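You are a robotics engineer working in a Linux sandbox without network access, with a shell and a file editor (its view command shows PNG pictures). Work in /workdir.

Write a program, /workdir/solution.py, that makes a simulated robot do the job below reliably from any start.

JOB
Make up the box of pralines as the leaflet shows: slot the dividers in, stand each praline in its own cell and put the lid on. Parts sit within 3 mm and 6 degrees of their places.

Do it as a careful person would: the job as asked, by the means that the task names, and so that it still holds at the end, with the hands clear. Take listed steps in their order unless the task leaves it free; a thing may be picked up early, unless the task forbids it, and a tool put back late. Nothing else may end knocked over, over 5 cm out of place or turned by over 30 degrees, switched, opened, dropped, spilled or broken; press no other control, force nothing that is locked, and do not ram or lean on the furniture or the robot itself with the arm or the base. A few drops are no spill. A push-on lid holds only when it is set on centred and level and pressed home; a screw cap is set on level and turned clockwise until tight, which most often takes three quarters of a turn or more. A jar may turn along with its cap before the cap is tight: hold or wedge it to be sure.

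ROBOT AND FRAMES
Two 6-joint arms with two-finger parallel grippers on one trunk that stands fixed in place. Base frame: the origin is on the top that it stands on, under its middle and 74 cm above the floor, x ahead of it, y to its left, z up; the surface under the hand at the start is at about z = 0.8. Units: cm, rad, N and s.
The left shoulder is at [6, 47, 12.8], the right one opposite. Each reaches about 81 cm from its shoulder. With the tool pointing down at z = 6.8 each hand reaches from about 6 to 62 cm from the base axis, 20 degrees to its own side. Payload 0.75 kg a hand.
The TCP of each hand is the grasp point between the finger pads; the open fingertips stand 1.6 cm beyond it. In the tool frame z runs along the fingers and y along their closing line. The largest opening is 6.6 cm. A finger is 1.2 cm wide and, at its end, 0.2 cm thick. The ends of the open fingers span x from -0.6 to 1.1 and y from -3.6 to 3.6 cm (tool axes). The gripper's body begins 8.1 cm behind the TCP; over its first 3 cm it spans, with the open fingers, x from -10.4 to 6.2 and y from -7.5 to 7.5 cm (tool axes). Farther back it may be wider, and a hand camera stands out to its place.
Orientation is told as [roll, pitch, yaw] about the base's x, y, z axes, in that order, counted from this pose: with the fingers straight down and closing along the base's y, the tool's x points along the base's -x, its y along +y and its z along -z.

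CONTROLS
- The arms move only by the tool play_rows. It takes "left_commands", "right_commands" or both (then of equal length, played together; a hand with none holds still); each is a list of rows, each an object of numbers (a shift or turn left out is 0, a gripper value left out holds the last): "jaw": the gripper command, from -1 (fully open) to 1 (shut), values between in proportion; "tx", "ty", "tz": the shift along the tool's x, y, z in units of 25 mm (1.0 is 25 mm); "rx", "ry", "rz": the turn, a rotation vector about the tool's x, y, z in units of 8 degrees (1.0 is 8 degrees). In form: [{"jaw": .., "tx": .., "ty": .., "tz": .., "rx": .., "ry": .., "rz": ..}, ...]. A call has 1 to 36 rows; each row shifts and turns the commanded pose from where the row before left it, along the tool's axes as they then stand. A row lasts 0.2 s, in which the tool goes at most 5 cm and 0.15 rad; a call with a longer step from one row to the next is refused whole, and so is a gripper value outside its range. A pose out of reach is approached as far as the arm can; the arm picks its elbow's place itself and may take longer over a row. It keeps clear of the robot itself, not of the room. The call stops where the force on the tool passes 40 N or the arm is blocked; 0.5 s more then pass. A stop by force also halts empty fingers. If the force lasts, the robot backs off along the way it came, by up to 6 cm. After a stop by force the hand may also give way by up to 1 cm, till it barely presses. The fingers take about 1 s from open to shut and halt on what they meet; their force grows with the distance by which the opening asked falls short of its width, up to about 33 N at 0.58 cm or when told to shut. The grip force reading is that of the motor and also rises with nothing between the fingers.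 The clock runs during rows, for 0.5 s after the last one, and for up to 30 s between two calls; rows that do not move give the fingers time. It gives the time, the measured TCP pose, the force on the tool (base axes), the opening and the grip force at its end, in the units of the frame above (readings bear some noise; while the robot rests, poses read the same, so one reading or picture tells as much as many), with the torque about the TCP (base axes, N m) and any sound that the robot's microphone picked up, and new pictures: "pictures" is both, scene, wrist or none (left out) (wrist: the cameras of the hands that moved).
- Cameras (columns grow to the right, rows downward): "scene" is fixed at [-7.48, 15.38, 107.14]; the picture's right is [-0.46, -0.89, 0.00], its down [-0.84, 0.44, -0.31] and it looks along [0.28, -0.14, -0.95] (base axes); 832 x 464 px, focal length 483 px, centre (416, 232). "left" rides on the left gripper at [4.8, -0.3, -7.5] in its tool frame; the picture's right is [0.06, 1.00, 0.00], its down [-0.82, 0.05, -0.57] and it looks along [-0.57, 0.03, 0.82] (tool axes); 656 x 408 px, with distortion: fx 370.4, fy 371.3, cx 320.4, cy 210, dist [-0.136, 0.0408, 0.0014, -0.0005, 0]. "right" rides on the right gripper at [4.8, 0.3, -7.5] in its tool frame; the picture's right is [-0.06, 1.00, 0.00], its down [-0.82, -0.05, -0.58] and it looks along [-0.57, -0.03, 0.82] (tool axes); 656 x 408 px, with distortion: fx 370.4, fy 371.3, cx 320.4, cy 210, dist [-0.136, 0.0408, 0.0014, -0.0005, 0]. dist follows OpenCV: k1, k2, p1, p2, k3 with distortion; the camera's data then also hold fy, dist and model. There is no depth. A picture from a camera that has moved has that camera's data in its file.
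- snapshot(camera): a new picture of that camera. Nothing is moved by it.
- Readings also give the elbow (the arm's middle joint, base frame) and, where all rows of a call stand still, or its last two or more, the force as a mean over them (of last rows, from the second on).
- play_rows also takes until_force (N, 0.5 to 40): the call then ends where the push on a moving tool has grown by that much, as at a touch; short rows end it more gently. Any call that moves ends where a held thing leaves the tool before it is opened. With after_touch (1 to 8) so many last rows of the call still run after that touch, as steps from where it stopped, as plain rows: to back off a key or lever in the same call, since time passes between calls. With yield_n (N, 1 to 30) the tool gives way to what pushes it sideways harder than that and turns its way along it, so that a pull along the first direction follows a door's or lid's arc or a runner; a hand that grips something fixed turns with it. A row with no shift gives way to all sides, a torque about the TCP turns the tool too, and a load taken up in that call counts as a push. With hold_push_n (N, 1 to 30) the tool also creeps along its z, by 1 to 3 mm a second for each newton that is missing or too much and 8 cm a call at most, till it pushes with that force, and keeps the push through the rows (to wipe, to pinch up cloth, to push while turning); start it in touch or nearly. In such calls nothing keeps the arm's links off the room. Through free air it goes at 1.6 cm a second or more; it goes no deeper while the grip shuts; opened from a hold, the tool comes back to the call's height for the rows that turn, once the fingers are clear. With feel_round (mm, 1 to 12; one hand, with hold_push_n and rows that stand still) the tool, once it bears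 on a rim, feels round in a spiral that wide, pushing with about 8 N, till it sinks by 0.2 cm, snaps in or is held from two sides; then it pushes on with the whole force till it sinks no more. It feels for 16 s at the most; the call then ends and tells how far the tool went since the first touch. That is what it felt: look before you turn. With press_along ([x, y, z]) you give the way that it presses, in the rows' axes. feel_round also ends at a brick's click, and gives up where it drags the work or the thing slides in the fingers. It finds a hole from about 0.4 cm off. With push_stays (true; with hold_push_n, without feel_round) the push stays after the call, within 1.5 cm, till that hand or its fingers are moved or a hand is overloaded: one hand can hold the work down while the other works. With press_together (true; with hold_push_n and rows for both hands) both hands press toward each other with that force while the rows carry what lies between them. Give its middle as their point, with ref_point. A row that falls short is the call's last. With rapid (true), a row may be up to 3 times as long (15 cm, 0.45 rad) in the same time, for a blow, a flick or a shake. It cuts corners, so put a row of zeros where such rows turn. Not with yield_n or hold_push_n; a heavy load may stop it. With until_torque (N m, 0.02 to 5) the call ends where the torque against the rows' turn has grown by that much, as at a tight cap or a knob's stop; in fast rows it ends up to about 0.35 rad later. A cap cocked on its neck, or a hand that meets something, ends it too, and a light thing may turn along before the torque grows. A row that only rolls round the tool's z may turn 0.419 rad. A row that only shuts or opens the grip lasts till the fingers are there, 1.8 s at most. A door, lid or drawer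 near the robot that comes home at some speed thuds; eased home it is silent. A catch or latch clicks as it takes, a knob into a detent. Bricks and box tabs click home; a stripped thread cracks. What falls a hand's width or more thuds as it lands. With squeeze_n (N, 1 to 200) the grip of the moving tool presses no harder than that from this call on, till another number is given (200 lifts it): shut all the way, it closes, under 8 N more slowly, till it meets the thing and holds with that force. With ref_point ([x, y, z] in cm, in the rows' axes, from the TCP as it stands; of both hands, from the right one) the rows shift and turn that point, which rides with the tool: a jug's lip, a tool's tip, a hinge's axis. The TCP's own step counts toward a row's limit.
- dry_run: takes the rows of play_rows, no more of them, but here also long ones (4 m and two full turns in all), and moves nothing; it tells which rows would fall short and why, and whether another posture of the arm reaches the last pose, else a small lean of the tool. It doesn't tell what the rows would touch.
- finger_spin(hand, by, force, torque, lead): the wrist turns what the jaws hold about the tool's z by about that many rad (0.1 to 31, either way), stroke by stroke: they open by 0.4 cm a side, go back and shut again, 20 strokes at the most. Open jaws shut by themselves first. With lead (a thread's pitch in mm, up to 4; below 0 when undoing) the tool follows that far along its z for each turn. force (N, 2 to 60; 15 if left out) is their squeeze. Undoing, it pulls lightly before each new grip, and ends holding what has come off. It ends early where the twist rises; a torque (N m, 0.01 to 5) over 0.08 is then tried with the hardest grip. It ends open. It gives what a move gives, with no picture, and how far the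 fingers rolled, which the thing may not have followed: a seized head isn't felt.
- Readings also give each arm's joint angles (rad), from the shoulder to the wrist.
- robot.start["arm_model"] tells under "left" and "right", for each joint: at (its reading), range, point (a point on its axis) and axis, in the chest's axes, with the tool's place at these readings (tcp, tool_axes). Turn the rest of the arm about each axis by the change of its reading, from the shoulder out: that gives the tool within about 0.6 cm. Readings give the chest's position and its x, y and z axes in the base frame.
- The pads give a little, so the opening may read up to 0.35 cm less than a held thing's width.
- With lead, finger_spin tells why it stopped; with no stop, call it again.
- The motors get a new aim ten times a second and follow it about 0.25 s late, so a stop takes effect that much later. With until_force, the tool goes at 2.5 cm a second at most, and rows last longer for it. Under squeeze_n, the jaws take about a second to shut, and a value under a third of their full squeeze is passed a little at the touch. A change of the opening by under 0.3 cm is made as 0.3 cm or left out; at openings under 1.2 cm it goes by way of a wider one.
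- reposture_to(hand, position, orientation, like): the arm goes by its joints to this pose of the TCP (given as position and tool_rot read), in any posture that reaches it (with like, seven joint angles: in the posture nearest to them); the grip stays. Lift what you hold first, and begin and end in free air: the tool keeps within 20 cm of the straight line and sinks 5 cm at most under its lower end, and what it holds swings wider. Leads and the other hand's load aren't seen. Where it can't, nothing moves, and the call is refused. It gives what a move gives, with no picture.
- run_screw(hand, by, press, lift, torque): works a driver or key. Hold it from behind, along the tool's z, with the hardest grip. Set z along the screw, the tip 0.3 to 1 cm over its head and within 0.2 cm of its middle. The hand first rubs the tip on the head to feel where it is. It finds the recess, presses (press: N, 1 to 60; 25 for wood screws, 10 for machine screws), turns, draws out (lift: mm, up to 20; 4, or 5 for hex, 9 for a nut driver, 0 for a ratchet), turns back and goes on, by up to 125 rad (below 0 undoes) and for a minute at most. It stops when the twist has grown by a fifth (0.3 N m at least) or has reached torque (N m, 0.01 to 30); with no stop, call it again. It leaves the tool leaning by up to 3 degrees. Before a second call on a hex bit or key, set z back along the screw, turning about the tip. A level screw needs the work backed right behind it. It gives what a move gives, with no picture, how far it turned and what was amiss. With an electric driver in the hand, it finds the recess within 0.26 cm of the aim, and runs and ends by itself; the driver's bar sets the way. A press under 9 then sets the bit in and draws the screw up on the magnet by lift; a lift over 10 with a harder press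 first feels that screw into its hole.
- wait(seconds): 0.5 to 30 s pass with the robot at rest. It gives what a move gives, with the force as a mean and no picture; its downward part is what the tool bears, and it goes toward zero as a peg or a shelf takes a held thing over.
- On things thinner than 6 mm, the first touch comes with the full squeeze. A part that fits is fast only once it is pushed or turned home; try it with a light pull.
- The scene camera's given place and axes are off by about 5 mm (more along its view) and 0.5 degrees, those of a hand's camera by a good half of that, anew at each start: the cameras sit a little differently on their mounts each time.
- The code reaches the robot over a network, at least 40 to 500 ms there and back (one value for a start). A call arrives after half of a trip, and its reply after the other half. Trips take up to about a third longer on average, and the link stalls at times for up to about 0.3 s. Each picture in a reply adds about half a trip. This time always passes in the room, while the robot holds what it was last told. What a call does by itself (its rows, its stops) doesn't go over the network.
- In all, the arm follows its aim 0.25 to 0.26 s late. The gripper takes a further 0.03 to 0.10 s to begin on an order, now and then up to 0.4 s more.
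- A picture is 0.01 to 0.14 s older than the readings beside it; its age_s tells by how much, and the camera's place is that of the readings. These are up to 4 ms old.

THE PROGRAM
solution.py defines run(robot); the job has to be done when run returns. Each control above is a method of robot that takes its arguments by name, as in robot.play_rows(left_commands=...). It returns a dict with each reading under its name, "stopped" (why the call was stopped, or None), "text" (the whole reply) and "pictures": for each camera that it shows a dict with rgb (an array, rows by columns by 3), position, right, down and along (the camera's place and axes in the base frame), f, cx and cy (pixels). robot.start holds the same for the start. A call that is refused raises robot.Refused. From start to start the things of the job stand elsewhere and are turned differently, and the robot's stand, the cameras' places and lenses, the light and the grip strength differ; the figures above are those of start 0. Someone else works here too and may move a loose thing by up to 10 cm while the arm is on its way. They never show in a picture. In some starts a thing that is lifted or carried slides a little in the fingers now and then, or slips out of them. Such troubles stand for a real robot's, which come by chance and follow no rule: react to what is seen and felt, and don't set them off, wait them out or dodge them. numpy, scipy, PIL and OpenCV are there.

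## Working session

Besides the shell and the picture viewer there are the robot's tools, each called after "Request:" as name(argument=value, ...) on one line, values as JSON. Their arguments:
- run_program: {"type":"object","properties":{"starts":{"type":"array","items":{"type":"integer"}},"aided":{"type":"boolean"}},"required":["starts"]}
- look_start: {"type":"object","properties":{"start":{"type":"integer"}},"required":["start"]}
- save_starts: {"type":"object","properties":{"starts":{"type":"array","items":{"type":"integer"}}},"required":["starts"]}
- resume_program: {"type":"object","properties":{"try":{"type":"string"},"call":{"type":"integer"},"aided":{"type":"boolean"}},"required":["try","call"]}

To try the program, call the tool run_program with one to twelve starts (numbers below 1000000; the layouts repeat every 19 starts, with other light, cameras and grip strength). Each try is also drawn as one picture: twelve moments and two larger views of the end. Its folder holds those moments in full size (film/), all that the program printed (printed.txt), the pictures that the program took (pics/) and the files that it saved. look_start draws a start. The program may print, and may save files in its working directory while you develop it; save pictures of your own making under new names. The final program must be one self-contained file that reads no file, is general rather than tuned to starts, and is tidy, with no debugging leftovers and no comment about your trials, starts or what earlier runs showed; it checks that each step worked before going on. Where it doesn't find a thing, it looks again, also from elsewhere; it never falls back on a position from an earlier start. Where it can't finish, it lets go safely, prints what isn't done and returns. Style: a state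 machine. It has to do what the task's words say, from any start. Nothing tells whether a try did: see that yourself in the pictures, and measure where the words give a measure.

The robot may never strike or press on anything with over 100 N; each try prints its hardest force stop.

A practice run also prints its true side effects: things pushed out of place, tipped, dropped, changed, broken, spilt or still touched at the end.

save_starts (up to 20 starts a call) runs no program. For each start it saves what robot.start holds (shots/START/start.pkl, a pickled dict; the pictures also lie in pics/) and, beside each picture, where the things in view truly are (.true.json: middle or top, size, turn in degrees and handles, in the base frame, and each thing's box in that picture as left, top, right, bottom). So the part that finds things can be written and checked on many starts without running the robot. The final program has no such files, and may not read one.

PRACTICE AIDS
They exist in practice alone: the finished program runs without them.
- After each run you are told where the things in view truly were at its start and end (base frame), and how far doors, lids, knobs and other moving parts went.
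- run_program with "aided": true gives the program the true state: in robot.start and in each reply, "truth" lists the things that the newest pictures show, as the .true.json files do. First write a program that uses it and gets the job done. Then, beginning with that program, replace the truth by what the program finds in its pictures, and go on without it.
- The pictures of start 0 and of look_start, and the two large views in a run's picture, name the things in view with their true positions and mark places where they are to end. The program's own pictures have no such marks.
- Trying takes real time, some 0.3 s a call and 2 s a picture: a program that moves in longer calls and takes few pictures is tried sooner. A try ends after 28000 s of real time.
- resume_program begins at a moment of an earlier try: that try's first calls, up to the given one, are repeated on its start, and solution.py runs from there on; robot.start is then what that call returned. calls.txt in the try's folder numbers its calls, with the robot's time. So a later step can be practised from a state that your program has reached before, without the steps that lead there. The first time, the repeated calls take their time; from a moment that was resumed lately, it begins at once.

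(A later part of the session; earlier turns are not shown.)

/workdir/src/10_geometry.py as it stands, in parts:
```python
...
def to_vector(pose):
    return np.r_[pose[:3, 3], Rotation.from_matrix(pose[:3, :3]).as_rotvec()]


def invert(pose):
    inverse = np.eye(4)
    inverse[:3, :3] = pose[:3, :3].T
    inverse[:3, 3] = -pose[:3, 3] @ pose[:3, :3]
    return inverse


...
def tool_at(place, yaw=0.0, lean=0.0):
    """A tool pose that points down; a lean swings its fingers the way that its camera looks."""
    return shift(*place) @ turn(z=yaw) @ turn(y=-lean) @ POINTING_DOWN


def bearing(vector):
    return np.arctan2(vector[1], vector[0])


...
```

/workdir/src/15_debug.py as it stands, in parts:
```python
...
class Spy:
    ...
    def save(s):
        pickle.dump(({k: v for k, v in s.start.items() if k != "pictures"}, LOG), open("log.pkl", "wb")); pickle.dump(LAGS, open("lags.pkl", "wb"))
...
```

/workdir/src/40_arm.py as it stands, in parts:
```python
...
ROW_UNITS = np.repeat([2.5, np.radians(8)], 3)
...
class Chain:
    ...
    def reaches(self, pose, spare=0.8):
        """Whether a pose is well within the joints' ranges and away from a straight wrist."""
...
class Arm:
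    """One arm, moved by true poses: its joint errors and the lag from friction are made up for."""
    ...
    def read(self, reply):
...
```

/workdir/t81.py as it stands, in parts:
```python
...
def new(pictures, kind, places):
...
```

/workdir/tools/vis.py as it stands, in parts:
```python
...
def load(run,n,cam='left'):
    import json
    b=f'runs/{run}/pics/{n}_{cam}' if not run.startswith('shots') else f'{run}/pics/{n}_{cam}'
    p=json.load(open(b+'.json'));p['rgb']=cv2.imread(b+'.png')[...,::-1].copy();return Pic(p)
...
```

View /workdir/runs/029_start38001/film.png

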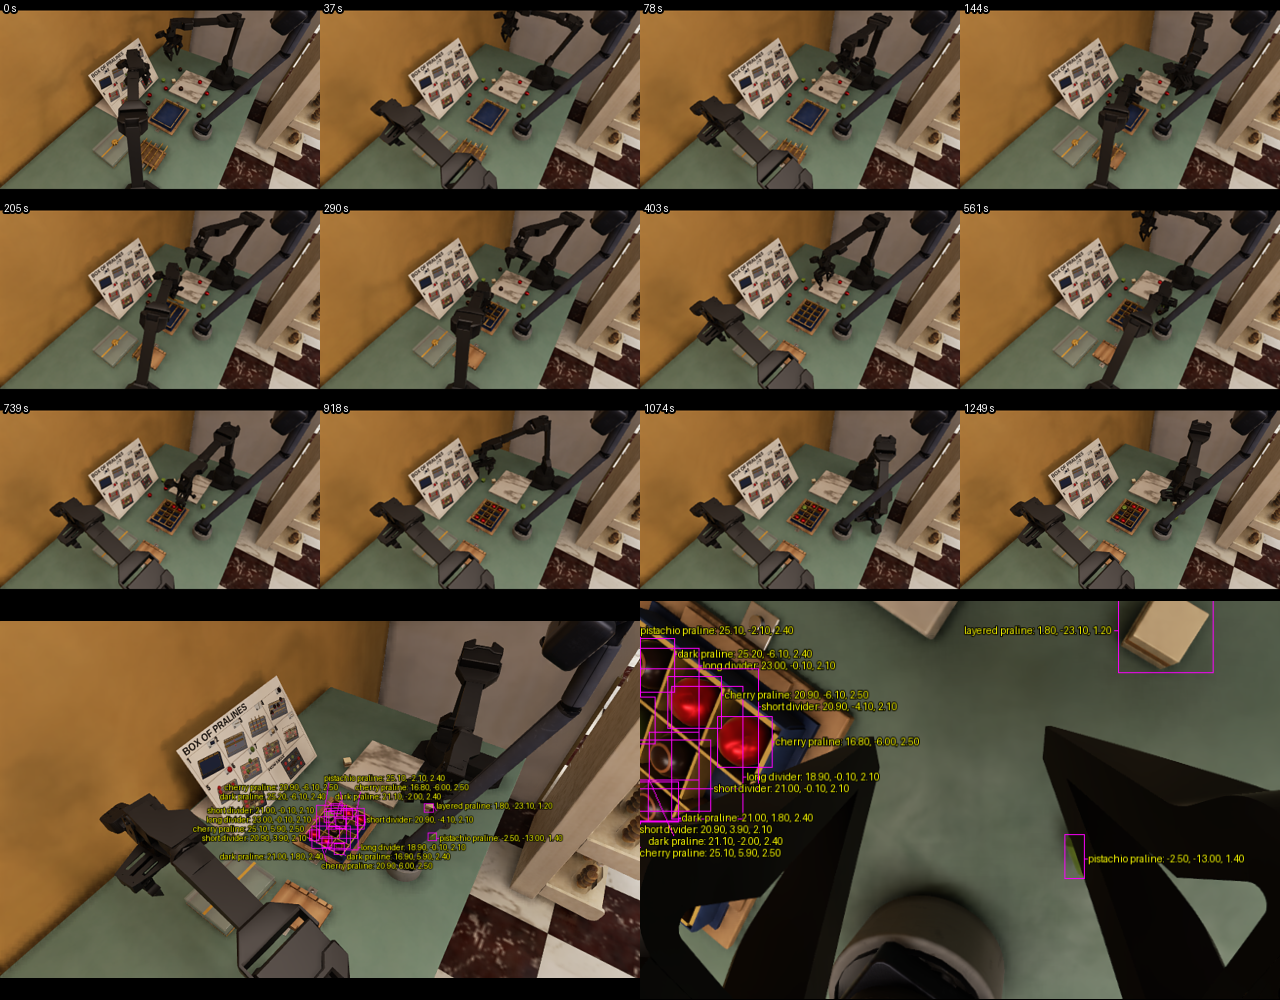

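```bash
cd /workdir && wc -l runs/029_start38001/calls.txt && awk '{ if ($0 ~ /./) print }' runs/029_start38001/calls.txt | tail -330 | cut -c1-200 | head -150
```

```text
683 runs/029_start38001/calls.txt
354 733.0 s snapshot
355 739.3 s play_rows
356 739.3 s snapshot
357 741.0 s play_rows
358 745.1 s play_rows
359 745.2 s snapshot
360 749.4 s play_rows
361 749.4 s snapshot
362 756.1 s play_rows
363 756.1 s snapshot
364 760.5 s play_rows
365 764.5 s play_rows
366 764.5 s snapshot
367 766.7 s play_rows
368 768.6 s play_rows
369 770.4 s play_rows
370 775.6 s play_rows
371 775.8 s snapshot
372 778.0 s play_rows
373 780.8 s play_rows
374 783.8 s play_rows
375 785.3 s play_rows
376 786.6 s play_rows
377 789.2 s play_rows
378 790.6 s play_rows
379 794.1 s play_rows
380 794.2 s snapshot
381 798.1 s play_rows
382 798.2 s snapshot
383 804.5 s play_rows
384 804.5 s snapshot
385 807.5 s play_rows
386 809.3 s play_rows
387 809.3 s snapshot
388 811.6 s play_rows
389 814.4 s play_rows
390 816.1 s play_rows
391 816.9 s play_rows
392 819.5 s play_rows
393 820.6 s play_rows
394 824.2 s play_rows
395 824.3 s snapshot
396 828.1 s play_rows
397 828.2 s snapshot
398 834.5 s play_rows
399 834.6 s snapshot
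400 836.1 s play_rows
401 840.1 s play_rows
402 840.1 s snapshot
403 844.4 s play_rows
404 844.4 s snapshot
405 851.1 s play_rows
406 851.1 s snapshot
407 854.4 s play_rows
408 860.1 s play_rows
409 860.2 s snapshot
410 862.4 s play_rows
411 864.4 s play_rows
412 866.1 s play_rows
413 869.7 s play_rows
414 869.8 s snapshot
415 872.1 s play_rows
416 874.8 s play_rows
417 877.6 s play_rows
418 880.4 s play_rows
419 881.9 s play_rows
420 882.7 s play_rows
421 885.3 s play_rows
422 886.5 s play_rows
423 888.8 s play_rows
424 888.9 s snapshot
425 892.8 s play_rows
426 892.8 s snapshot
427 899.1 s play_rows
428 899.2 s snapshot
429 900.7 s play_rows
430 907.3 s play_rows
431 907.4 s snapshot
432 911.6 s play_rows
433 911.7 s snapshot
434 918.3 s play_rows
435 918.4 s snapshot
436 921.5 s play_rows
437 925.3 s play_rows
438 925.4 s snapshot
439 927.6 s play_rows
440 929.8 s play_rows
441 931.5 s play_rows
442 936.1 s play_rows
443 936.2 s snapshot
444 938.8 s play_rows
445 941.5 s play_rows
446 944.3 s play_rows
447 947.0 s play_rows
448 948.6 s play_rows
449 949.9 s play_rows
450 952.5 s play_rows
451 953.6 s play_rows
452 956.0 s play_rows
453 956.1 s snapshot
454 960.0 s play_rows
455 960.0 s snapshot
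456 966.4 s play_rows
457 966.4 s snapshot
458 968.2 s play_rows
459 974.8 s play_rows
460 974.8 s snapshot
461 979.1 s play_rows
462 979.1 s snapshot
463 985.7 s play_rows
464 985.8 s snapshot
465 990.7 s play_rows
466 997.1 s play_rows
467 997.1 s snapshot
468 999.4 s play_rows
469 1001.5 s play_rows
470 1003.3 s play_rows
471 1010.1 s play_rows
472 1010.9 s play_rows
473 1010.9 s snapshot
474 1011.7 s play_rows
475 1012.5 s play_rows
476 1013.3 s play_rows
477 1014.0 s play_rows
478 1014.8 s play_rows
479 1017.4 s play_rows
480 1017.5 s snapshot
481 1018.3 s play_rows
482 1019.1 s play_rows
483 1019.8 s play_rows
484 1020.6 s play_rows
485 1021.4 s play_rows
486 1024.2 s play_rows
487 1024.2 s snapshot
488 1025.0 s play_rows
489 1025.8 s play_rows
490 1026.6 s play_rows
491 1027.4 s play_rows
492 1028.1 s play_rows
493 1030.9 s play_rows
494 1031.0 s snapshot
495 1031.8 s play_rows
496 1032.6 s play_rows
497 1033.3 s play_rows
498 1034.1 s play_rows
499 1034.9 s play_rows
500 1037.7 s play_rows
501 1037.7 s snapshot
502 1038.6 s play_rows
503 1039.5 s play_rows
```

```bash
cd /workdir && cat src/60_room.py; ls runs/029_start38001/pics | tail -40
```

```text
# ---------------------------------------------------------------- keeping clear

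HAND_BODY = np.array([*product(np.linspace(-10.4, 6.2, 6), np.linspace(-7.5, 7.5, 5), (-8.1, -11.1)),
                      *product((-5, 0, 5), (-5, 0, 5), (-15, -19, -23)),
                      *product((-2.9, 1.8), (-6.5, 0, 6.5), (-5.5,)), (6.5, 0, -6.0)])
HAND = np.r_[HAND_BODY, [(0, y, z) for y in (-2, 2) for z in (-2.5, 1.5)]]
FINGER_END = np.array([(x, y, 1.55 - back) for back in (0, 0.15, 0.3, 0.5, 0.75, 1, 1.5, 2.2, 3)
                       for x in (-0.38 - 0.3 * back, 0.22, 0.8 + 0.19 * back) for y in (0, 0.2 + 0.44 * back)])
TIPS = shift(0.22, 0, 1.55)  # the middle of the fingertips in the tool's frame
LEAFLET_LEAN, LEAFLET_WIDTH = np.radians(33), 41
POSTS = np.array([(0, 0, 3.5), (6, 47, 6.5), (6, -47, 6.5)])  # x, y and radius of the trunk and of the arms' feet


def finger_points(opening):
    """Points that the ends of both fingers pass as they close on a praline, in the tool's frame."""
    halves = np.arange(opening / 2, 0.7, -0.17)
    return np.concatenate([(FINGER_END + [0, half, 0]) * [1, side, 1] for half in halves for side in (1, -1)])


def gap_between_hands(one, other):
    return np.linalg.norm(apply(one, HAND)[:, None] - apply(other, HAND), axis=2).min()


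def on_map(chart, places):
    return sample(chart, ((np.asarray(places)[..., :2] - MAP[0, 0, :2]) / MAP_STEP)[..., ::-1])


def distances_to(mask):
    return MAP_STEP * cv2.distanceTransform((~mask).astype(np.uint8), cv2.DIST_L2, 5)


def distinct(things):
    """The things without those that lie where an earlier one does."""
    kept = []
    for thing in things:
        if all(distance(thing.place, other.place) > 2.2 for other in kept):
            kept.append(thing)
    return kept


def surest(things):
    return distinct(sorted(things, key=lambda thing: -thing.merit))


class Room:
    """The table as seen in a set of pictures: where it is bare, and where the slab, the leaflet and the wall are."""

    def __init__(self, pictures, box):
        self.box, self.bow = box, None
        views = [(picture.arm, *picture.from_above(0.7)) for picture in pictures]
        bare, known = np.zeros((2, *MAP.shape[:2]), bool)
        for arm, rgb, seen in views:
            same_camera = np.concatenate([np.log(own[mask] + 4) for owner, own, mask in views if owner is arm])
            usual = min(np.median(same_camera @ [1, -1, 0]), -0.06)
            logs = cv2.GaussianBlur(np.log(rgb + 4), (0, 0), 0.8)
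            redness, yellowness = logs @ [1, -1, 0], logs @ [0, 1, -1]
            bare |= seen & (redness < usual + 0.05) & (yellowness < 0.5) & (yellowness > 0)
            known |= seen
        bulky = cv2.morphologyEx((known & ~bare).astype(np.uint8), cv2.MORPH_OPEN, np.ones((17, 17), np.uint8)) > 0
        self.gaps = distances_to(bulky) - distances_to(~bulky)
        self.elbow_room = distances_to(bulky | ~known)
        self.far_end = MAP[bare.sum(1) > 60, 0, 0].max()
        self.leaflet = self.find_leaflet()
        self.debug = bare, known, bulky  #D

    def find_leaflet(self):
        """The pose of the middle of the leaflet's foot, from the strip of table that it covers behind the box."""
        probes = lattice((2, 1), (LEAFLET_WIDTH / 2 + 2, 1), (0, 1)) + [0.5, 0.5, 0]
        weights = np.where((probes[:, 0] > 0) & (np.abs(probes[:, 1]) < LEAFLET_WIDTH / 2), 1, -1)
        places = lattice((10, 0.7), (16, 1), (0.28, 0.04)) + [24, 0, 0]
        trials = np.array([self.box @ on_table(*place) for place in places])
        covered = on_map(self.gaps, probes @ trials[:, :3, :3].swapaxes(1, 2) + trials[:, None, :3, 3]) < 0
        return trials[(covered @ weights).argmax()]

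    def is_open(self, place):
        """Whether a loose thing may stand at a place, rather than it being part of the leaflet or of the wall."""
        x, y, _ = apply(invert(self.leaflet), place)
        return (x < -0.5 or abs(y) > LEAFLET_WIDTH / 2 + 1) and place[0] < self.far_end

    def at_box(self, place):
        """Whether a place is over the box or its holder."""
        return (np.abs(apply(invert(self.box), place))[:2] < (9.2, 11.2)).all()

    def is_free(self, points, margin):
        """Whether points keep off the leaflet, the wall and the robot's posts."""
        x, y, z = apply(invert(self.leaflet), points).T
        in_front = z * np.sin(LEAFLET_LEAN) - x * np.cos(LEAFLET_LEAN)
        by_leaflet = (in_front < margin) & (np.abs(y) < LEAFLET_WIDTH / 2 + margin) & (z < 26)
        by_posts = np.linalg.norm(points[:, None, :2] - POSTS[:, :2], axis=2) < POSTS[:, 2] + margin
        return not (by_leaflet.any() or by_posts.any() or points[:, 0].max() > self.far_end - margin)

    def is_clear(self, tool, margin=1.3):
        """Whether a hand keeps clear of the table, of bulky things and of all that stands up from it."""
        body = apply(tool, HAND_BODY)
        too_low = body[:, 2] < margin + RIM * (on_map(self.gaps, body) < 2.5)
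        return not too_low.any() and self.is_free(np.r_[body, apply(tool, [(0, -4, 1.6), (0, 4, 1.6)])], margin)

    def make_way(self, tool, load):
        """A pose on a hand's way, raised over the lid and drawn inward until the hand and its load are clear."""
        if self.bow is not None and distance(tool[:3, 3], self.bow) < 14:
            tool = shift(z=max(0, 11 - tool[2, 3])) @ tool
        for _ in range(20):
            if self.is_clear(tool, 1.0) and (not len(load) or self.is_free(apply(tool, load), 3.0)):
                break
            tool = shift(0.6 * np.sign(self.box[0, 3] - tool[0, 3]), 0, 0.2) @ tool
        return tool

    def finger_room(self, tool, opening, others=()):
        """The least gap between the open hand and the table, the slab, the box and other pralines."""
        points = apply(tool, finger_points(opening))
        x, y, z = apply(invert(self.box), points).T
        to_walls = np.minimum(np.abs(wrap(x - PITCH / 2, PITCH)), np.abs(wrap(y, PITCH))) - 0.11
        gap = np.min([points[:, 2], np.maximum(on_map(self.gaps, points), points[:, 2] - SLAB),
                      np.max([to_walls, z - RIM, np.abs(x) - 6.6, np.abs(y) - 8.6], 0)])
        for part, radius in ((points, 1.6), (apply(tool, HAND_BODY), 3.0)) if others else ():
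            gap = min(gap, np.linalg.norm(part[:, None] - [other.place for other in others], axis=2).min() - radius)
        return gap

    def least_rise(self, tool, opening):
        """How much a tool has to be raised for its fingers to fit."""
        return next((z for z in np.arange(0, 2, 0.05) if self.finger_room(shift(z=z) @ tool, opening) > 0.02), 2)

    def free_places(self, things):
        """Places on the bare table, and how far each is from the nearest thing."""
        places = MAP[::6, ::6].reshape(-1, 3)
        room = on_map(self.elbow_room, places)
        for thing in things:
            radius = 11.5 if thing.kind is LID else 1.5
            room = np.minimum(room, np.linalg.norm((places - thing.place)[:, :2], axis=1) - radius)
        return places[room > 2.7], room[room > 2.7]

    def is_empty(self, cell, pictures):
        """Whether the blue floor of a cell shows in most places that its walls do not hide."""
        floor, blue = apply(self.box, lattice((1.5, 0.25), (1.5, 0.25), (0, 1)) + [*cell, FLOOR]), [True]
        for picture in pictures:
            pixels = picture.pixels(floor[shows_over_walls(picture, floor)])
            blue += list(sample(picture.rgb @ [-1, 0, 1], pixels[sample(picture.clear, pixels) > 0.5]) > 0)
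        return np.mean(blue) > 0.5

    def guesses(self, thing):
        """The places along the ray on which a thing was seen at which it could rest."""
        floors = [0, SLAB, 2.3, 3.2] if self.at_box(thing.place) else [0, SLAB]
        return [thing.on_ray(floor + thing.kind.seat_height - FLOOR) for floor in floors]

    def is_loose(self, blob, picture, seated):
        """Whether a blob may be a loose thing. Pralines at the box count only in pictures that are anchored to it."""
        if blob.kind is LID or not self.at_box(blob.place):
            return self.is_open(blob.place)
        return picture.box is not None and all(
            distance(blob.on_ray(RIM), thing.place) > 1.3 for thing in seated if thing.kind is blob.kind)

    def spot(self, pictures, seated=()):
        """The lid and the pralines, but for those seated in their cells, as they show in pictures; the surest first."""
        found = []
        for picture in pictures:
            blobs = spot_blobs(picture, PRALINES, 1.9) + spot_blobs(picture, [LID], LID_HEIGHT + 1.15)
            for blob in (blob for blob in blobs if self.is_loose(blob, picture, seated)):
                pose, score = fit_from_afar(picture, blob, self.guesses(blob))
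                if score > 1.5:
                    found.append(Thing(blob.kind, pose, blob.merit * score, blob.ray))
        return surest(found)
691_right.json
691_right.png
693_right.json
693_right.png
695_right.json
695_right.png
698_right.json
698_right.png
701_right.json
701_right.png
703_right.json
703_right.png
705_right.json
705_right.png
708_right.json
708_right.png
711_right.json
711_right.png
713_right.json
713_right.png
715_right.json
715_right.png
718_right.json
718_right.png
721_right.json
721_right.png
723_right.json
723_right.png
725_right.json
725_right.png
728_right.json
728_right.png
731_right.json
731_right.png
733_right.json
733_right.png
735_right.json
735_right.png
738_right.json
738_right.png
```

```bash
cd /workdir && ls runs/029_start38001/pics/*.png | xargs -n1 basename | tr '\n' ' ' | cut -c1-4000; echo; python - <<'E'
import json,glob
import numpy as np
for f in sorted(glob.glob('runs/029_start38001/pics/*_right.json')):
    n=int(f.split('/')[-1][:3])
    if n>=495 and n<640:
        d=json.load(open(f))
        print(n, np.round(d['position'],1), np.round(d['along'],2), np.round(d['right'],2))
E
```

```text
000_left.png 000_right.png 000_scene.png 002_left.png 005_left.png 008_right.png 011_right.png 013_scene.png 015_right.png 018_right.png 020_right.png 023_right.png 025_right.png 029_left.png 032_left.png 035_left.png 037_left.png 040_left.png 042_left.png 045_left.png 047_left.png 050_left.png 054_right.png 056_right.png 059_right.png 061_right.png 064_right.png 066_right.png 071_left.png 073_left.png 078_left.png 086_left.png 087_right.png 097_right.png 099_right.png 104_left.png 109_left.png 110_right.png 118_right.png 120_right.png 126_left.png 132_left.png 133_right.png 135_left.png 146_right.png 148_right.png 153_left.png 160_left.png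 161_right.png 163_left.png 168_right.png 170_right.png 175_left.png 183_left.png 184_right.png 186_left.png 196_left.png 197_right.png 200_left.png 210_right.png 213_right.png 218_right.png 221_right.png 223_right.png 226_right.png 232_right.png 240_right.png 242_right.png 244_right.png 247_right.png 250_right.png 252_right.png 255_right.png 262_right.png 274_right.png 276_right.png 278_right.png 281_right.png 284_right.png 286_right.png 289_right.png 294_right.png 304_right.png 306_right.png 308_right.png 313_left.png 315_left.png 317_left.png 320_left.png 326_left.png 333_left.png 335_left.png 337_left.png 342_right.png 344_right.png 346_right.png 349_right.png 356_right.png 367_right.png 370_right.png 372_right.png 375_right.png 377_right.png 380_right.png 384_right.png 390_right.png 399_right.png 401_right.png 404_right.png 407_right.png 409_right.png 411_right.png 414_right.png 419_right.png 429_right.png 431_right.png 433_right.png 436_right.png 445_right.png 447_right.png 449_right.png 452_right.png 454_right.png 456_right.png 459_right.png 465_right.png 475_right.png 477_right.png 479_right.png 482_right.png 484_right.png 487_right.png 490_right.png 495_right.png 505_right.png 507_right.png 509_right.png 513_right.png 515_right.png 517_right.png 520_right.png 526_right.png 533_right.png 541_right.png 548_right.png 555_right.png 562_right.png 569_right.png 576_right.png 583_right.png 590_right.png 599_right.png 601_right.png 603_right.png 606_right.png 609_right.png 611_right.png 613_right.png 616_right.png 619_right.png 621_right.png 623_right.png 626_right.png 629_right.png 631_right.png 633_right.png 636_right.png 640_right.png 642_right.png 644_right.png 647_right.png 650_right.png 652_right.png 654_right.png 657_right.png 660_right.png 662_right.png 664_right.png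 667_right.png 670_right.png 672_right.png 674_right.png 677_right.png 680_right.png 682_right.png 684_right.png 687_right.png 691_right.png 693_right.png 695_right.png 698_right.png 701_right.png 703_right.png 705_right.png 708_right.png 711_right.png 713_right.png 715_right.png 718_right.png 721_right.png 723_right.png 725_right.png 728_right.png 731_right.png 733_right.png 735_right.png 738_right.png 

495 [19.8 -4.8 13.6] [ 0.53  0.53 -0.67] [-0.69  0.72  0.02]
505 [21.8 -6.5 16.3] [ 0.25  0.57 -0.78] [-0.92  0.39 -0.01]
507 [28.5 -5.2 16.6] [-0.38  0.45 -0.81] [-0.7  -0.71 -0.06]
509 [17.8 -0.5 16.5] [ 0.6   0.03 -0.8 ] [0.03 1.   0.06]
513 [  5.7 -21.3  15.5] [ 0.02  0.64 -0.77] [-1.    0.02 -0.01]
515 [ -0.2 -17.4  15.8] [ 0.55  0.25 -0.8 ] [-0.34  0.94  0.06]
517 [ 11.5 -17.8  15.7] [-0.52  0.28 -0.81] [-0.39 -0.92 -0.07]
520 [ -3.9 -19.8   7.6] [ 0.87  0.42 -0.25] [-0.42  0.91  0.07]
526 [  8.3 -15.1  19.9] [ 0.16  0.38 -0.91] [-0.73 -0.58 -0.37]
533 [ 11.2 -11.8  22.1] [ 0.03  0.18 -0.98] [-0.56 -0.81 -0.16]
541 [ 11.8 -10.6  22.2] [ 0.    0.12 -0.99] [-0.5  -0.86 -0.1 ]
548 [ 11.7 -10.6  22.3] [-0.    0.09 -1.  ] [-0.49 -0.87 -0.08]
555 [ 11.6 -10.6  22.4] [ 0.    0.08 -1.  ] [-0.49 -0.87 -0.07]
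562 [ 11.8 -10.5  22.1] [-0.    0.08 -1.  ] [-0.49 -0.87 -0.06]
569 [ 11.8 -10.5  22.4] [ 0.    0.08 -1.  ] [-0.49 -0.87 -0.07]
576 [ 10.7 -11.2  21.6] [ 0.    0.08 -1.  ] [-0.49 -0.87 -0.07]
583 [  1.9 -11.8  18.1] [ 0.    0.07 -1.  ] [-0.49 -0.87 -0.06]
590 [  8.9 -11.1  20.7] [ 0.    0.09 -1.  ] [-0.49 -0.87 -0.08]
599 [  3.1 -15.   19.1] [-0.01  0.35 -0.94] [-0.78 -0.59 -0.21]
601 [  3.1 -15.   19.1] [-0.01  0.35 -0.94] [-0.78 -0.59 -0.21]
603 [  3.1 -15.   19.1] [-0.01  0.35 -0.94] [-0.78 -0.59 -0.21]
606 [  3.2 -15.   19.1] [-0.01  0.35 -0.94] [-0.78 -0.59 -0.21]
609 [  3.1 -15.   19.1] [-0.01  0.35 -0.94] [-0.78 -0.59 -0.21]
611 [  3.1 -15.   19.1] [-0.01  0.35 -0.94] [-0.78 -0.59 -0.21]
613 [  3.1 -15.   19.1] [-0.01  0.35 -0.94] [-0.78 -0.59 -0.21]
616 [  3.1 -15.   19.1] [-0.01  0.35 -0.94] [-0.78 -0.59 -0.21]
619 [  3.2 -15.1  19.1] [-0.01  0.35 -0.94] [-0.78 -0.59 -0.21]
621 [  3.2 -15.1  19.1] [-0.01  0.35 -0.94] [-0.78 -0.59 -0.21]
623 [  3.2 -15.1  19.1] [-0.01  0.35 -0.94] [-0.78 -0.59 -0.21]
626 [  3.2 -15.   19.1] [-0.01  0.35 -0.94] [-0.78 -0.59 -0.21]
629 [  3.1 -15.   19.1] [-0.01  0.35 -0.94] [-0.78 -0.59 -0.21]
631 [  3.1 -15.   19.1] [-0.01  0.35 -0.94] [-0.78 -0.59 -0.21]
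633 [  3.1 -15.   19.1] [-0.01  0.35 -0.94] [-0.78 -0.59 -0.21]
636 [  3.2 -15.1  19.1] [-0.01  0.34 -0.94] [-0.78 -0.59 -0.21]
```

```bash
cd /workdir && python - <<'E'
from PIL import Image
ns=[520,526,533,541,583,599]
W=Image.new('RGB',(656*3,408*2))
for i,n in enumerate(ns):
    W.paste(Image.open(f'runs/029_start38001/pics/{n}_right.png'),(656*(i%3),408*(i//3)))
W.resize((1476,612)).save('/tmp/v.png')
E
cp solution.py /workdir/solution_029.py; cp -r src src_029
cat > solution.py <<'E'
def run(robot):
    print(robot.start["text"])
    print(robot.start.get("stopped"))
    r = robot.play_rows(right_commands=[{"tz": -0.1}] * 3)
    print(r["text"], r["stopped"])
E
```

```text
(no output)
```

View /tmp/v.png

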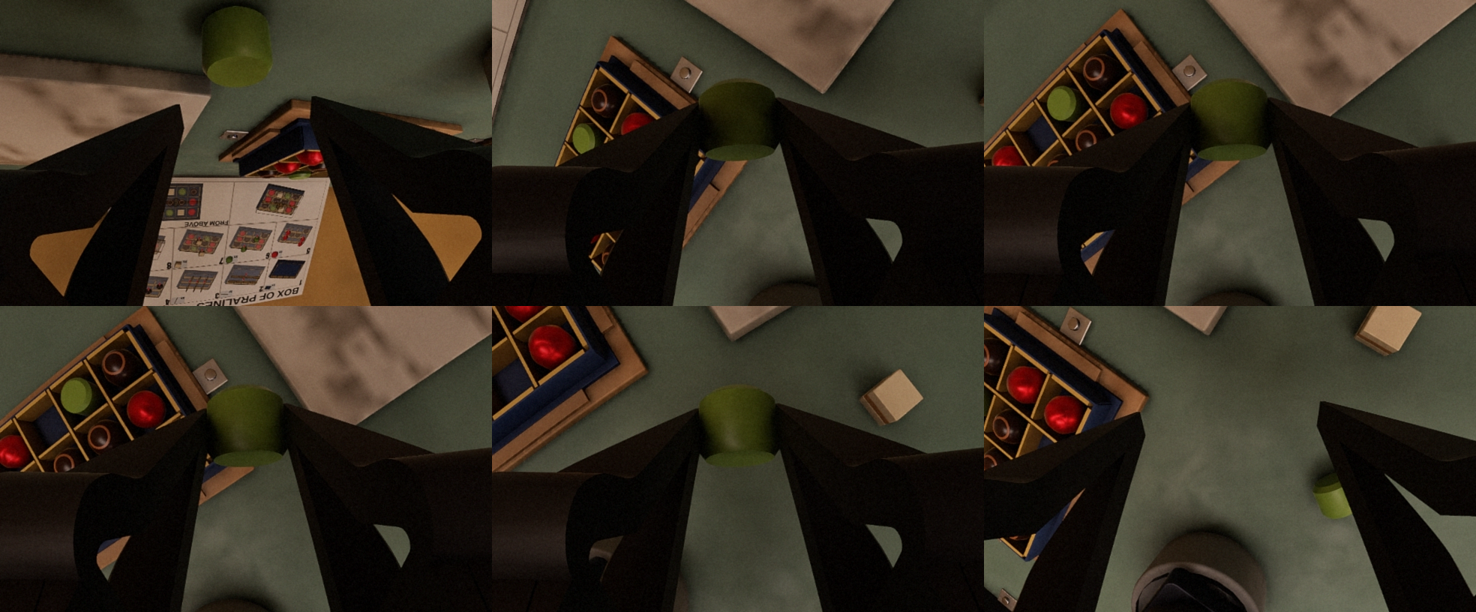

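Request:
resume_program(try="029_start38001", call=471)

```text
start 38001: the program ran to its end; ended at 1011 s after 1 calls; force stops 0; side effects: praline sweet10 is still touched; picture: runs/030_start38001/film.png
truly, at the start (base frame, cm): long divider middle [10.9, 26.0, 1.7], turned -90.0 degrees; long divider middle [13.7, 26.0, 1.7], turned -90.0 degrees; short divider middle [16.5, 26.0, 1.7], turned -90.0 degrees; short divider middle [19.3, 26.0, 1.7], turned -90.0 degrees; short divider middle [22.1, 26.0, 1.7], turned -90.0 degrees; dark praline middle [36.3, -1.3, 1.2], turned -9.0 degrees; dark praline middle [6.1, -9.8, 1.2], turned 120.0 degrees; dark praline middle [24.8, -22.0, 2.6], turned 162.0 degrees; dark praline middle [35.2, -40.3, 1.2], turned -82.0 degrees; cherry praline middle [17.0, -34.1, 2.7], turned -167.0 degrees; cherry praline middle [39.0, -7.0, 1.3], turned -176.0 degrees; cherry praline middle [9.2, -28.2, 1.3], turned -84.0 degrees; cherry praline middle [33.6, -17.7, 1.3], turned 120.0 degrees; pistachio praline middle [39.1, -23.4, 1.2], turned 131.0 degrees; pistachio praline middle [6.8, -16.7, 1.2], turned 10.0 degrees; layered praline middle [1.8, -23.1, 1.2], turned -84.0 degrees
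truly, at the end (base frame, cm): long divider middle [23.0, -0.1, 2.1], turned -90.0 degrees; long divider middle [18.9, -0.1, 2.1], turned -90.0 degrees; short divider middle [20.9, -4.1, 2.1], turned 0.0 degrees; short divider middle [21.0, -0.1, 2.1], turned 0.0 degrees; short divider middle [20.9, 3.9, 2.1], turned 0.0 degrees; dark praline middle [21.0, 1.8, 2.4], turned -27.0 degrees; dark praline middle [16.9, 5.9, 2.4], turned 150.0 degrees; dark praline middle [21.1, -2.0, 2.4], turned 146.0 degrees; dark praline middle [25.2, -6.1, 2.4], turned -59.0 degrees; cherry praline middle [16.8, -6.0, 2.5], turned -171.0 degrees; cherry praline middle [25.1, 5.9, 2.5], turned -127.0 degrees; cherry praline middle [20.9, -6.1, 2.5], turned -39.0 degrees; cherry praline middle [20.9, 6.0, 2.5], turned -149.0 degrees; pistachio praline middle [25.1, -2.1, 2.4], turned 147.0 degrees; pistachio praline middle [11.9, -13.7, 11.2], turned 72.0 degrees; layered praline middle [1.8, -23.1, 1.2], turned -84.0 degrees
clock: 1010.1
left_position: [32.99, 43.76, 25.75]
left_tool_rot: [0.104, -0.091, 0.004]
left_wrist_force: [7.3, -2.1, 2.3]
left_torque: [-0.06, -0.16, -0.02]
left_opening: 6.59
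left_grip_force: 0.0
left_joint angles: [0.208, -0.332, 0.0, 1.822, -0.12, 1.587, 0.209]
left_elbow: [1.9, 47.89, 43.09]
right_position: [9.96, -12.07, 11.72]
right_tool_rot: [-0.382, 0.401, 2.143]
right_wrist_force: [2.3, -10.8, -2.5]
right_torque: [0.25, 0.0, 0.15]
right_opening: 2.73
right_grip_force: 3.4
right_joint angles: [1.738, 0.15, 0.0, 1.861, -0.518, 1.375, -0.318]
right_elbow: [4.29, -36.78, 41.6]
right hand out of reach, approached as far as the arm can: row 31 (row 31: the arm would meet the robot's body; short by 0.3 cm and 0.07 rad)
right joints allow a turn about the tool's z of: [0.0, -2.618]
chest position: [-0.02, -0.01, 12.79]
chest axes: [[1.0, 0.0, 0.0], [0.0, 1.0, 0.0], [0.0, 0.0, 1.0]]
None
clock: 1011.3
left_position: [32.98, 43.76, 25.75]
left_tool_rot: [0.104, -0.091, 0.004]
left_wrist_force: [7.6, -2.7, 2.4]
left_torque: [-0.06, -0.16, 0.01]
left_opening: 6.59
left_grip_force: 0.0
left_joint angles: [0.208, -0.332, 0.0, 1.822, -0.12, 1.587, 0.209]
left_elbow: [1.9, 47.89, 43.09]
right_position: [9.96, -12.07, 11.72]
right_tool_rot: [-0.382, 0.401, 2.143]
right_wrist_force: [2.2, -10.1, -2.1]
right_torque: [0.27, -0.06, 0.1]
right_opening: 2.73
right_grip_force: 4.1
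right_joint angles: [1.738, 0.15, 0.0, 1.861, -0.518, 1.375, -0.318]
right_elbow: [4.29, -36.78, 41.6]
right joints allow a turn about the tool's z of: [0.0, -2.618]
chest position: [-0.02, -0.01, 12.79]
chest axes: [[1.0, 0.0, 0.0], [0.0, 1.0, 0.0], [0.0, 0.0, 1.0]] None
```

```bash
cd /workdir && cat src/10_geometry.py && cat > /tmp/probe_tail.py <<'E'


def run(robot):
    print(list(robot.start.keys()))
    r = robot.dry_run(right_commands=[{"tz": -0.4}] * 5)
    print(list(r.keys()))
    print(r["text"])
    for k in ("tx", "ty", "tz"):
        for s in (-1, 1):
            r = robot.dry_run(right_commands=[{k: s * 0.4}] * 5)
            print(k, s, r["text"])
E
cp /tmp/probe_tail.py solution.py
```

```text
"""Make up a box of pralines: slot the dividers in, fill the cells and put the lid on.

Lengths are in cm and angles in rad. A pose is a 4 x 4 matrix in the base frame.
"""
from dataclasses import dataclass
from itertools import product

import cv2
import numpy as np
from scipy.ndimage import map_coordinates
from scipy.optimize import least_squares
from scipy.spatial.transform import Rotation


class Setback(Exception):
    """A step did not work. The job goes on from the given state, or else tries the same one again."""

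    def __init__(self, reason, state=None):
        super().__init__(reason)
        self.state = state


# ---------------------------------------------------------------- geometry

UP = np.array([0.0, 0.0, 1.0])
POINTING_DOWN = np.diag([-1.0, 1.0, -1.0, 1.0])


def shift(x=0.0, y=0.0, z=0.0):
    pose = np.eye(4)
    pose[:3, 3] = x, y, z
    return pose


def turn(x=0.0, y=0.0, z=0.0):
    """The pose that turns by a rotation vector."""
    pose = np.eye(4)
    pose[:3, :3] = cv2.Rodrigues(np.array([x, y, z], float))[0]
    return pose


def to_pose(vector):
    return shift(*vector[:3]) @ turn(*vector[3:])


def to_vector(pose):
    return np.r_[pose[:3, 3], Rotation.from_matrix(pose[:3, :3]).as_rotvec()]


def invert(pose):
    inverse = np.eye(4)
    inverse[:3, :3] = pose[:3, :3].T
    inverse[:3, 3] = -pose[:3, 3] @ pose[:3, :3]
    return inverse


def apply(pose, points):
    return np.asarray(points, float) @ pose[:3, :3].T + pose[:3, 3]


def difference(goal, pose):
    """The shift and turn, in base axes, that lead from pose to goal."""
    return np.r_[goal[:3, 3] - pose[:3, 3], Rotation.from_matrix(goal[:3, :3] @ pose[:3, :3].T).as_rotvec()]


def nudge(pose, change):
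    """The pose shifted, and turned about its own origin, in base axes."""
    moved = turn(*change[3:]) @ pose
    moved[:3, 3] = pose[:3, 3] + change[:3]
    return moved


def on_table(x, y, yaw):
    return shift(x, y) @ turn(z=yaw)


def tool_at(place, yaw=0.0, lean=0.0):
    """A tool pose that points down; a lean swings its fingers the way that its camera looks."""
    return shift(*place) @ turn(z=yaw) @ turn(y=-lean) @ POINTING_DOWN


def bearing(vector):
    return np.arctan2(vector[1], vector[0])


def wrap(angle, period=2 * np.pi):
    return (angle + period / 2) % period - period / 2


def unit(vectors):
    return vectors / (np.linalg.norm(vectors, axis=-1, keepdims=True) + 1e-12)


def lattice(*spans):
    """All points of a grid about the origin, from a half width and a step for each axis."""
    axes = [step * np.arange(-round(half / step), round(half / step) + 1) for half, step in spans]
    return np.array(list(product(*axes)))


def distance(a, b):
    """The distance between two places as seen from above."""
    return float(np.hypot(a[0] - b[0], a[1] - b[1]))
```

Request:
resume_program(try="029_start38001", call=471)

```text
start 38001: the program ran to its end; ended at 1011 s after 7 calls; force stops 0; side effects: praline sweet10 is still touched; picture: runs/031_start38001/film.png
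truly, at the start (base frame, cm): long divider middle [10.9, 26.0, 1.7], turned -90.0 degrees; long divider middle [13.7, 26.0, 1.7], turned -90.0 degrees; short divider middle [16.5, 26.0, 1.7], turned -90.0 degrees; short divider middle [19.3, 26.0, 1.7], turned -90.0 degrees; short divider middle [22.1, 26.0, 1.7], turned -90.0 degrees; dark praline middle [36.3, -1.3, 1.2], turned -9.0 degrees; dark praline middle [6.1, -9.8, 1.2], turned 120.0 degrees; dark praline middle [24.8, -22.0, 2.6], turned 162.0 degrees; dark praline middle [35.2, -40.3, 1.2], turned -82.0 degrees; cherry praline middle [17.0, -34.1, 2.7], turned -167.0 degrees; cherry praline middle [39.0, -7.0, 1.3], turned -176.0 degrees; cherry praline middle [9.2, -28.2, 1.3], turned -84.0 degrees; cherry praline middle [33.6, -17.7, 1.3], turned 120.0 degrees; pistachio praline middle [39.1, -23.4, 1.2], turned 131.0 degrees; pistachio praline middle [6.8, -16.7, 1.2], turned 10.0 degrees; layered praline middle [1.8, -23.1, 1.2], turned -84.0 degrees
truly, at the end (base frame, cm): long divider middle [23.0, -0.1, 2.1], turned -90.0 degrees; long divider middle [18.9, -0.1, 2.1], turned -90.0 degrees; short divider middle [20.9, -4.1, 2.1], turned 0.0 degrees; short divider middle [21.0, -0.1, 2.1], turned 0.0 degrees; short divider middle [20.9, 3.9, 2.1], turned 0.0 degrees; dark praline middle [21.0, 1.8, 2.4], turned -27.0 degrees; dark praline middle [16.9, 5.9, 2.4], turned 150.0 degrees; dark praline middle [21.1, -2.0, 2.4], turned 146.0 degrees; dark praline middle [25.2, -6.1, 2.4], turned -59.0 degrees; cherry praline middle [16.8, -6.0, 2.5], turned -171.0 degrees; cherry praline middle [25.1, 5.9, 2.5], turned -127.0 degrees; cherry praline middle [20.9, -6.1, 2.5], turned -39.0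 degrees; cherry praline middle [20.9, 6.0, 2.5], turned -149.0 degrees; pistachio praline middle [25.1, -2.1, 2.4], turned 147.0 degrees; pistachio praline middle [12.2, -13.8, 11.0], turned 73.0 degrees; layered praline middle [1.8, -23.1, 1.2], turned -84.0 degrees
['stopped', 'text', 'clock', 'left_position', 'left_tool_rot', 'left_wrist_force', 'left_torque', 'left_opening', 'left_grip_force', 'left_joint angles', 'left_elbow', 'right_position', 'right_tool_rot', 'right_wrist_force', 'right_torque', 'right_opening', 'right_grip_force', 'right_joint angles', 'right_elbow', 'right hand out of reach, approached as far as the arm can', "right joints allow a turn about the tool's z of", 'chest position', 'chest axes', 'pictures', 'arm_model']
['stopped', 'text', 'right hand would fall short', 'pictures']
right hand would fall short: row 1, 2, 3, 4, 5 (row 1: the arm would meet the robot's body; short by 1.0 cm and 0.0 rad; no clear posture reaches the last pose from here; it does with the tool turned by [0.14, -0.209, 0.105] rad about the base axes)
tx -1 right hand would fall short: row 1, 2, 3, 4, 5 (row 1: the arm would meet the robot's body; short by 1.0 cm and 0.0 rad; no clear posture reaches the last pose from here; it does with the tool turned by [0.262, -0.401, 0.192] rad about the base axes)
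tx 1 every row is in reach
ty -1 every row is in reach
ty 1 every row is in reach
tz -1 right hand would fall short: row 1, 2, 3, 4, 5 (row 1: the arm would meet the robot's body; short by 1.0 cm and 0.0 rad; no clear posture reaches the last pose from here; it does with the tool turned by [0.14, -0.209, 0.105] rad about the base axes)
tz 1 every row is in reach
```

```bash
cd /workdir && cat > /tmp/probe_tail.py <<'E'


def run(robot):
    import pickle, re
    rng = np.random.default_rng(1)
    out = []
    arms = [Arm(robot, "right"), Arm(robot, "left")]
    while len(out) < 900:
        arm = arms[len(out) % 4 == 3]
        radius = rng.uniform(30, 58)
        z = rng.uniform(2, 26)
        twist, lean = rng.uniform(-2.3, 2.3), rng.uniform(-0.65, 0.75)
        post = bearing(-arm.chain.shoulder)
        angles = post + arm.side * np.linspace(30, 4, 35) / radius
        poses = []
        for angle in angles:
            place = arm.chain.shoulder * [1, 1, 0] + [radius * np.cos(angle), radius * np.sin(angle), z]
            poses.append(tool_at(place, angle + twist, lean))
        if not arm.chain.reaches(poses[0]):
            continue
        rows, last = [], arm.reading
        for pose in poses:
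            rows.append(dict(zip(("tx", "ty", "tz", "rx", "ry", "rz"), (to_vector(invert(last) @ pose) / ROW_UNITS).tolist())))
            last = pose
        try:
            text = robot.dry_run(**{f"{arm.name}_commands": rows})["text"]
        except robot.Refused as e:
            text = "refused " + str(e)
        out.append((arm.name, np.array(poses), text))
    pickle.dump((out, robot.start["arm_model"], robot.start["chest position"]), open("probe.pkl", "wb"))
    for o in out[:10]:
        print(o[0], o[2])
E
python - <<'E'
import re
s=open('src/10_geometry.py').read()+"\n\n"+"".join(l for l in open('src/40_arm.py') if not l.rstrip().endswith('#D'))+open('/tmp/probe_tail.py').read()
open('solution.py','w').write(s)
E
head -12 runs/029_start38001/calls.txt
```

```text
1 3.8 s play_rows
2 3.9 s snapshot
3 5.3 s play_rows
4 5.3 s snapshot
5 7.0 s play_rows
6 10.0 s play_rows
7 10.0 s snapshot
8 11.6 s play_rows
9 11.7 s snapshot
10 13.3 s play_rows
11 13.4 s snapshot
12 18.2 s play_rows
```

Request:
resume_program(try="029_start38001", call=10)

```text
start 38001: the program ran to its end; ended at 63 s after 900 calls; force stops 0; side effects: none; picture: runs/032_start38001/film.png
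truly, at the start (base frame, cm): long divider middle [10.9, 26.0, 1.7], turned -90.0 degrees; long divider middle [13.7, 26.0, 1.7], turned -90.0 degrees; short divider middle [16.5, 26.0, 1.7], turned -90.0 degrees; short divider middle [19.3, 26.0, 1.7], turned -90.0 degrees; short divider middle [22.1, 26.0, 1.7], turned -90.0 degrees; dark praline middle [36.3, -1.3, 1.2], turned -9.0 degrees; dark praline middle [6.1, -9.8, 1.2], turned 120.0 degrees; dark praline middle [24.8, -22.0, 2.6], turned 162.0 degrees; dark praline middle [35.2, -40.3, 1.2], turned -82.0 degrees; cherry praline middle [17.0, -34.1, 2.7], turned -167.0 degrees; cherry praline middle [39.0, -7.0, 1.3], turned -176.0 degrees; cherry praline middle [9.2, -28.2, 1.3], turned -84.0 degrees; cherry praline middle [33.6, -17.7, 1.3], turned 120.0 degrees; pistachio praline middle [39.1, -23.4, 1.2], turned 131.0 degrees; pistachio praline middle [6.8, -16.7, 1.2], turned 10.0 degrees; layered praline middle [1.8, -23.1, 1.2], turned -84.0 degrees
truly, at the end (base frame, cm): long divider middle [10.9, 26.0, 1.7], turned -90.0 degrees; long divider middle [13.7, 26.0, 1.7], turned -90.0 degrees; short divider middle [16.5, 26.0, 1.7], turned -90.0 degrees; short divider middle [19.3, 26.0, 1.7], turned -90.0 degrees; short divider middle [22.1, 26.0, 1.7], turned -90.0 degrees; dark praline middle [36.3, -1.3, 1.2], turned -9.0 degrees; dark praline middle [6.1, -9.8, 1.2], turned 120.0 degrees; dark praline middle [24.8, -22.0, 2.6], turned 162.0 degrees; dark praline middle [35.2, -40.3, 1.2], turned -82.0 degrees; cherry praline middle [17.0, -34.1, 2.7], turned -167.0 degrees; cherry praline middle [39.0, -7.0, 1.3], turned -176.0 degrees; cherry praline middle [9.2, -28.2, 1.3], turned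 -84.0 degrees; cherry praline middle [33.6, -17.7, 1.3], turned 120.0 degrees; pistachio praline middle [39.1, -23.4, 1.2], turned 131.0 degrees; pistachio praline middle [6.8, -16.7, 1.2], turned 10.0 degrees; layered praline middle [1.8, -23.1, 1.2], turned -84.0 degrees
right right hand would fall short: row 32, 33, 34, 35 (row 32: the arm would meet the robot's body; short by 0.8 cm and 0.017 rad; no clear posture reaches the last pose from here; it does with the tool turned by [0.0, 0.262, 0.0] rad about the base axes)
right every row is in reach
right right hand would fall short: row 29, 30, 31, 32, 33, 34, 35 (row 29: the arm would meet the robot's body; short by 0.9 cm and 0.017 rad; no clear posture reaches the last pose from here)
left every row is in reach
right every row is in reach
right every row is in reach
right every row is in reach
left left hand would fall short: row 34, 35 (row 34: the arm would meet the robot's body; short by 1.0 cm and 0.017 rad; no clear posture reaches the last pose from here; it does with the tool turned by [0.0, 0.244, -0.105] rad about the base axes)
right every row is in reach
right every row is in reach
```

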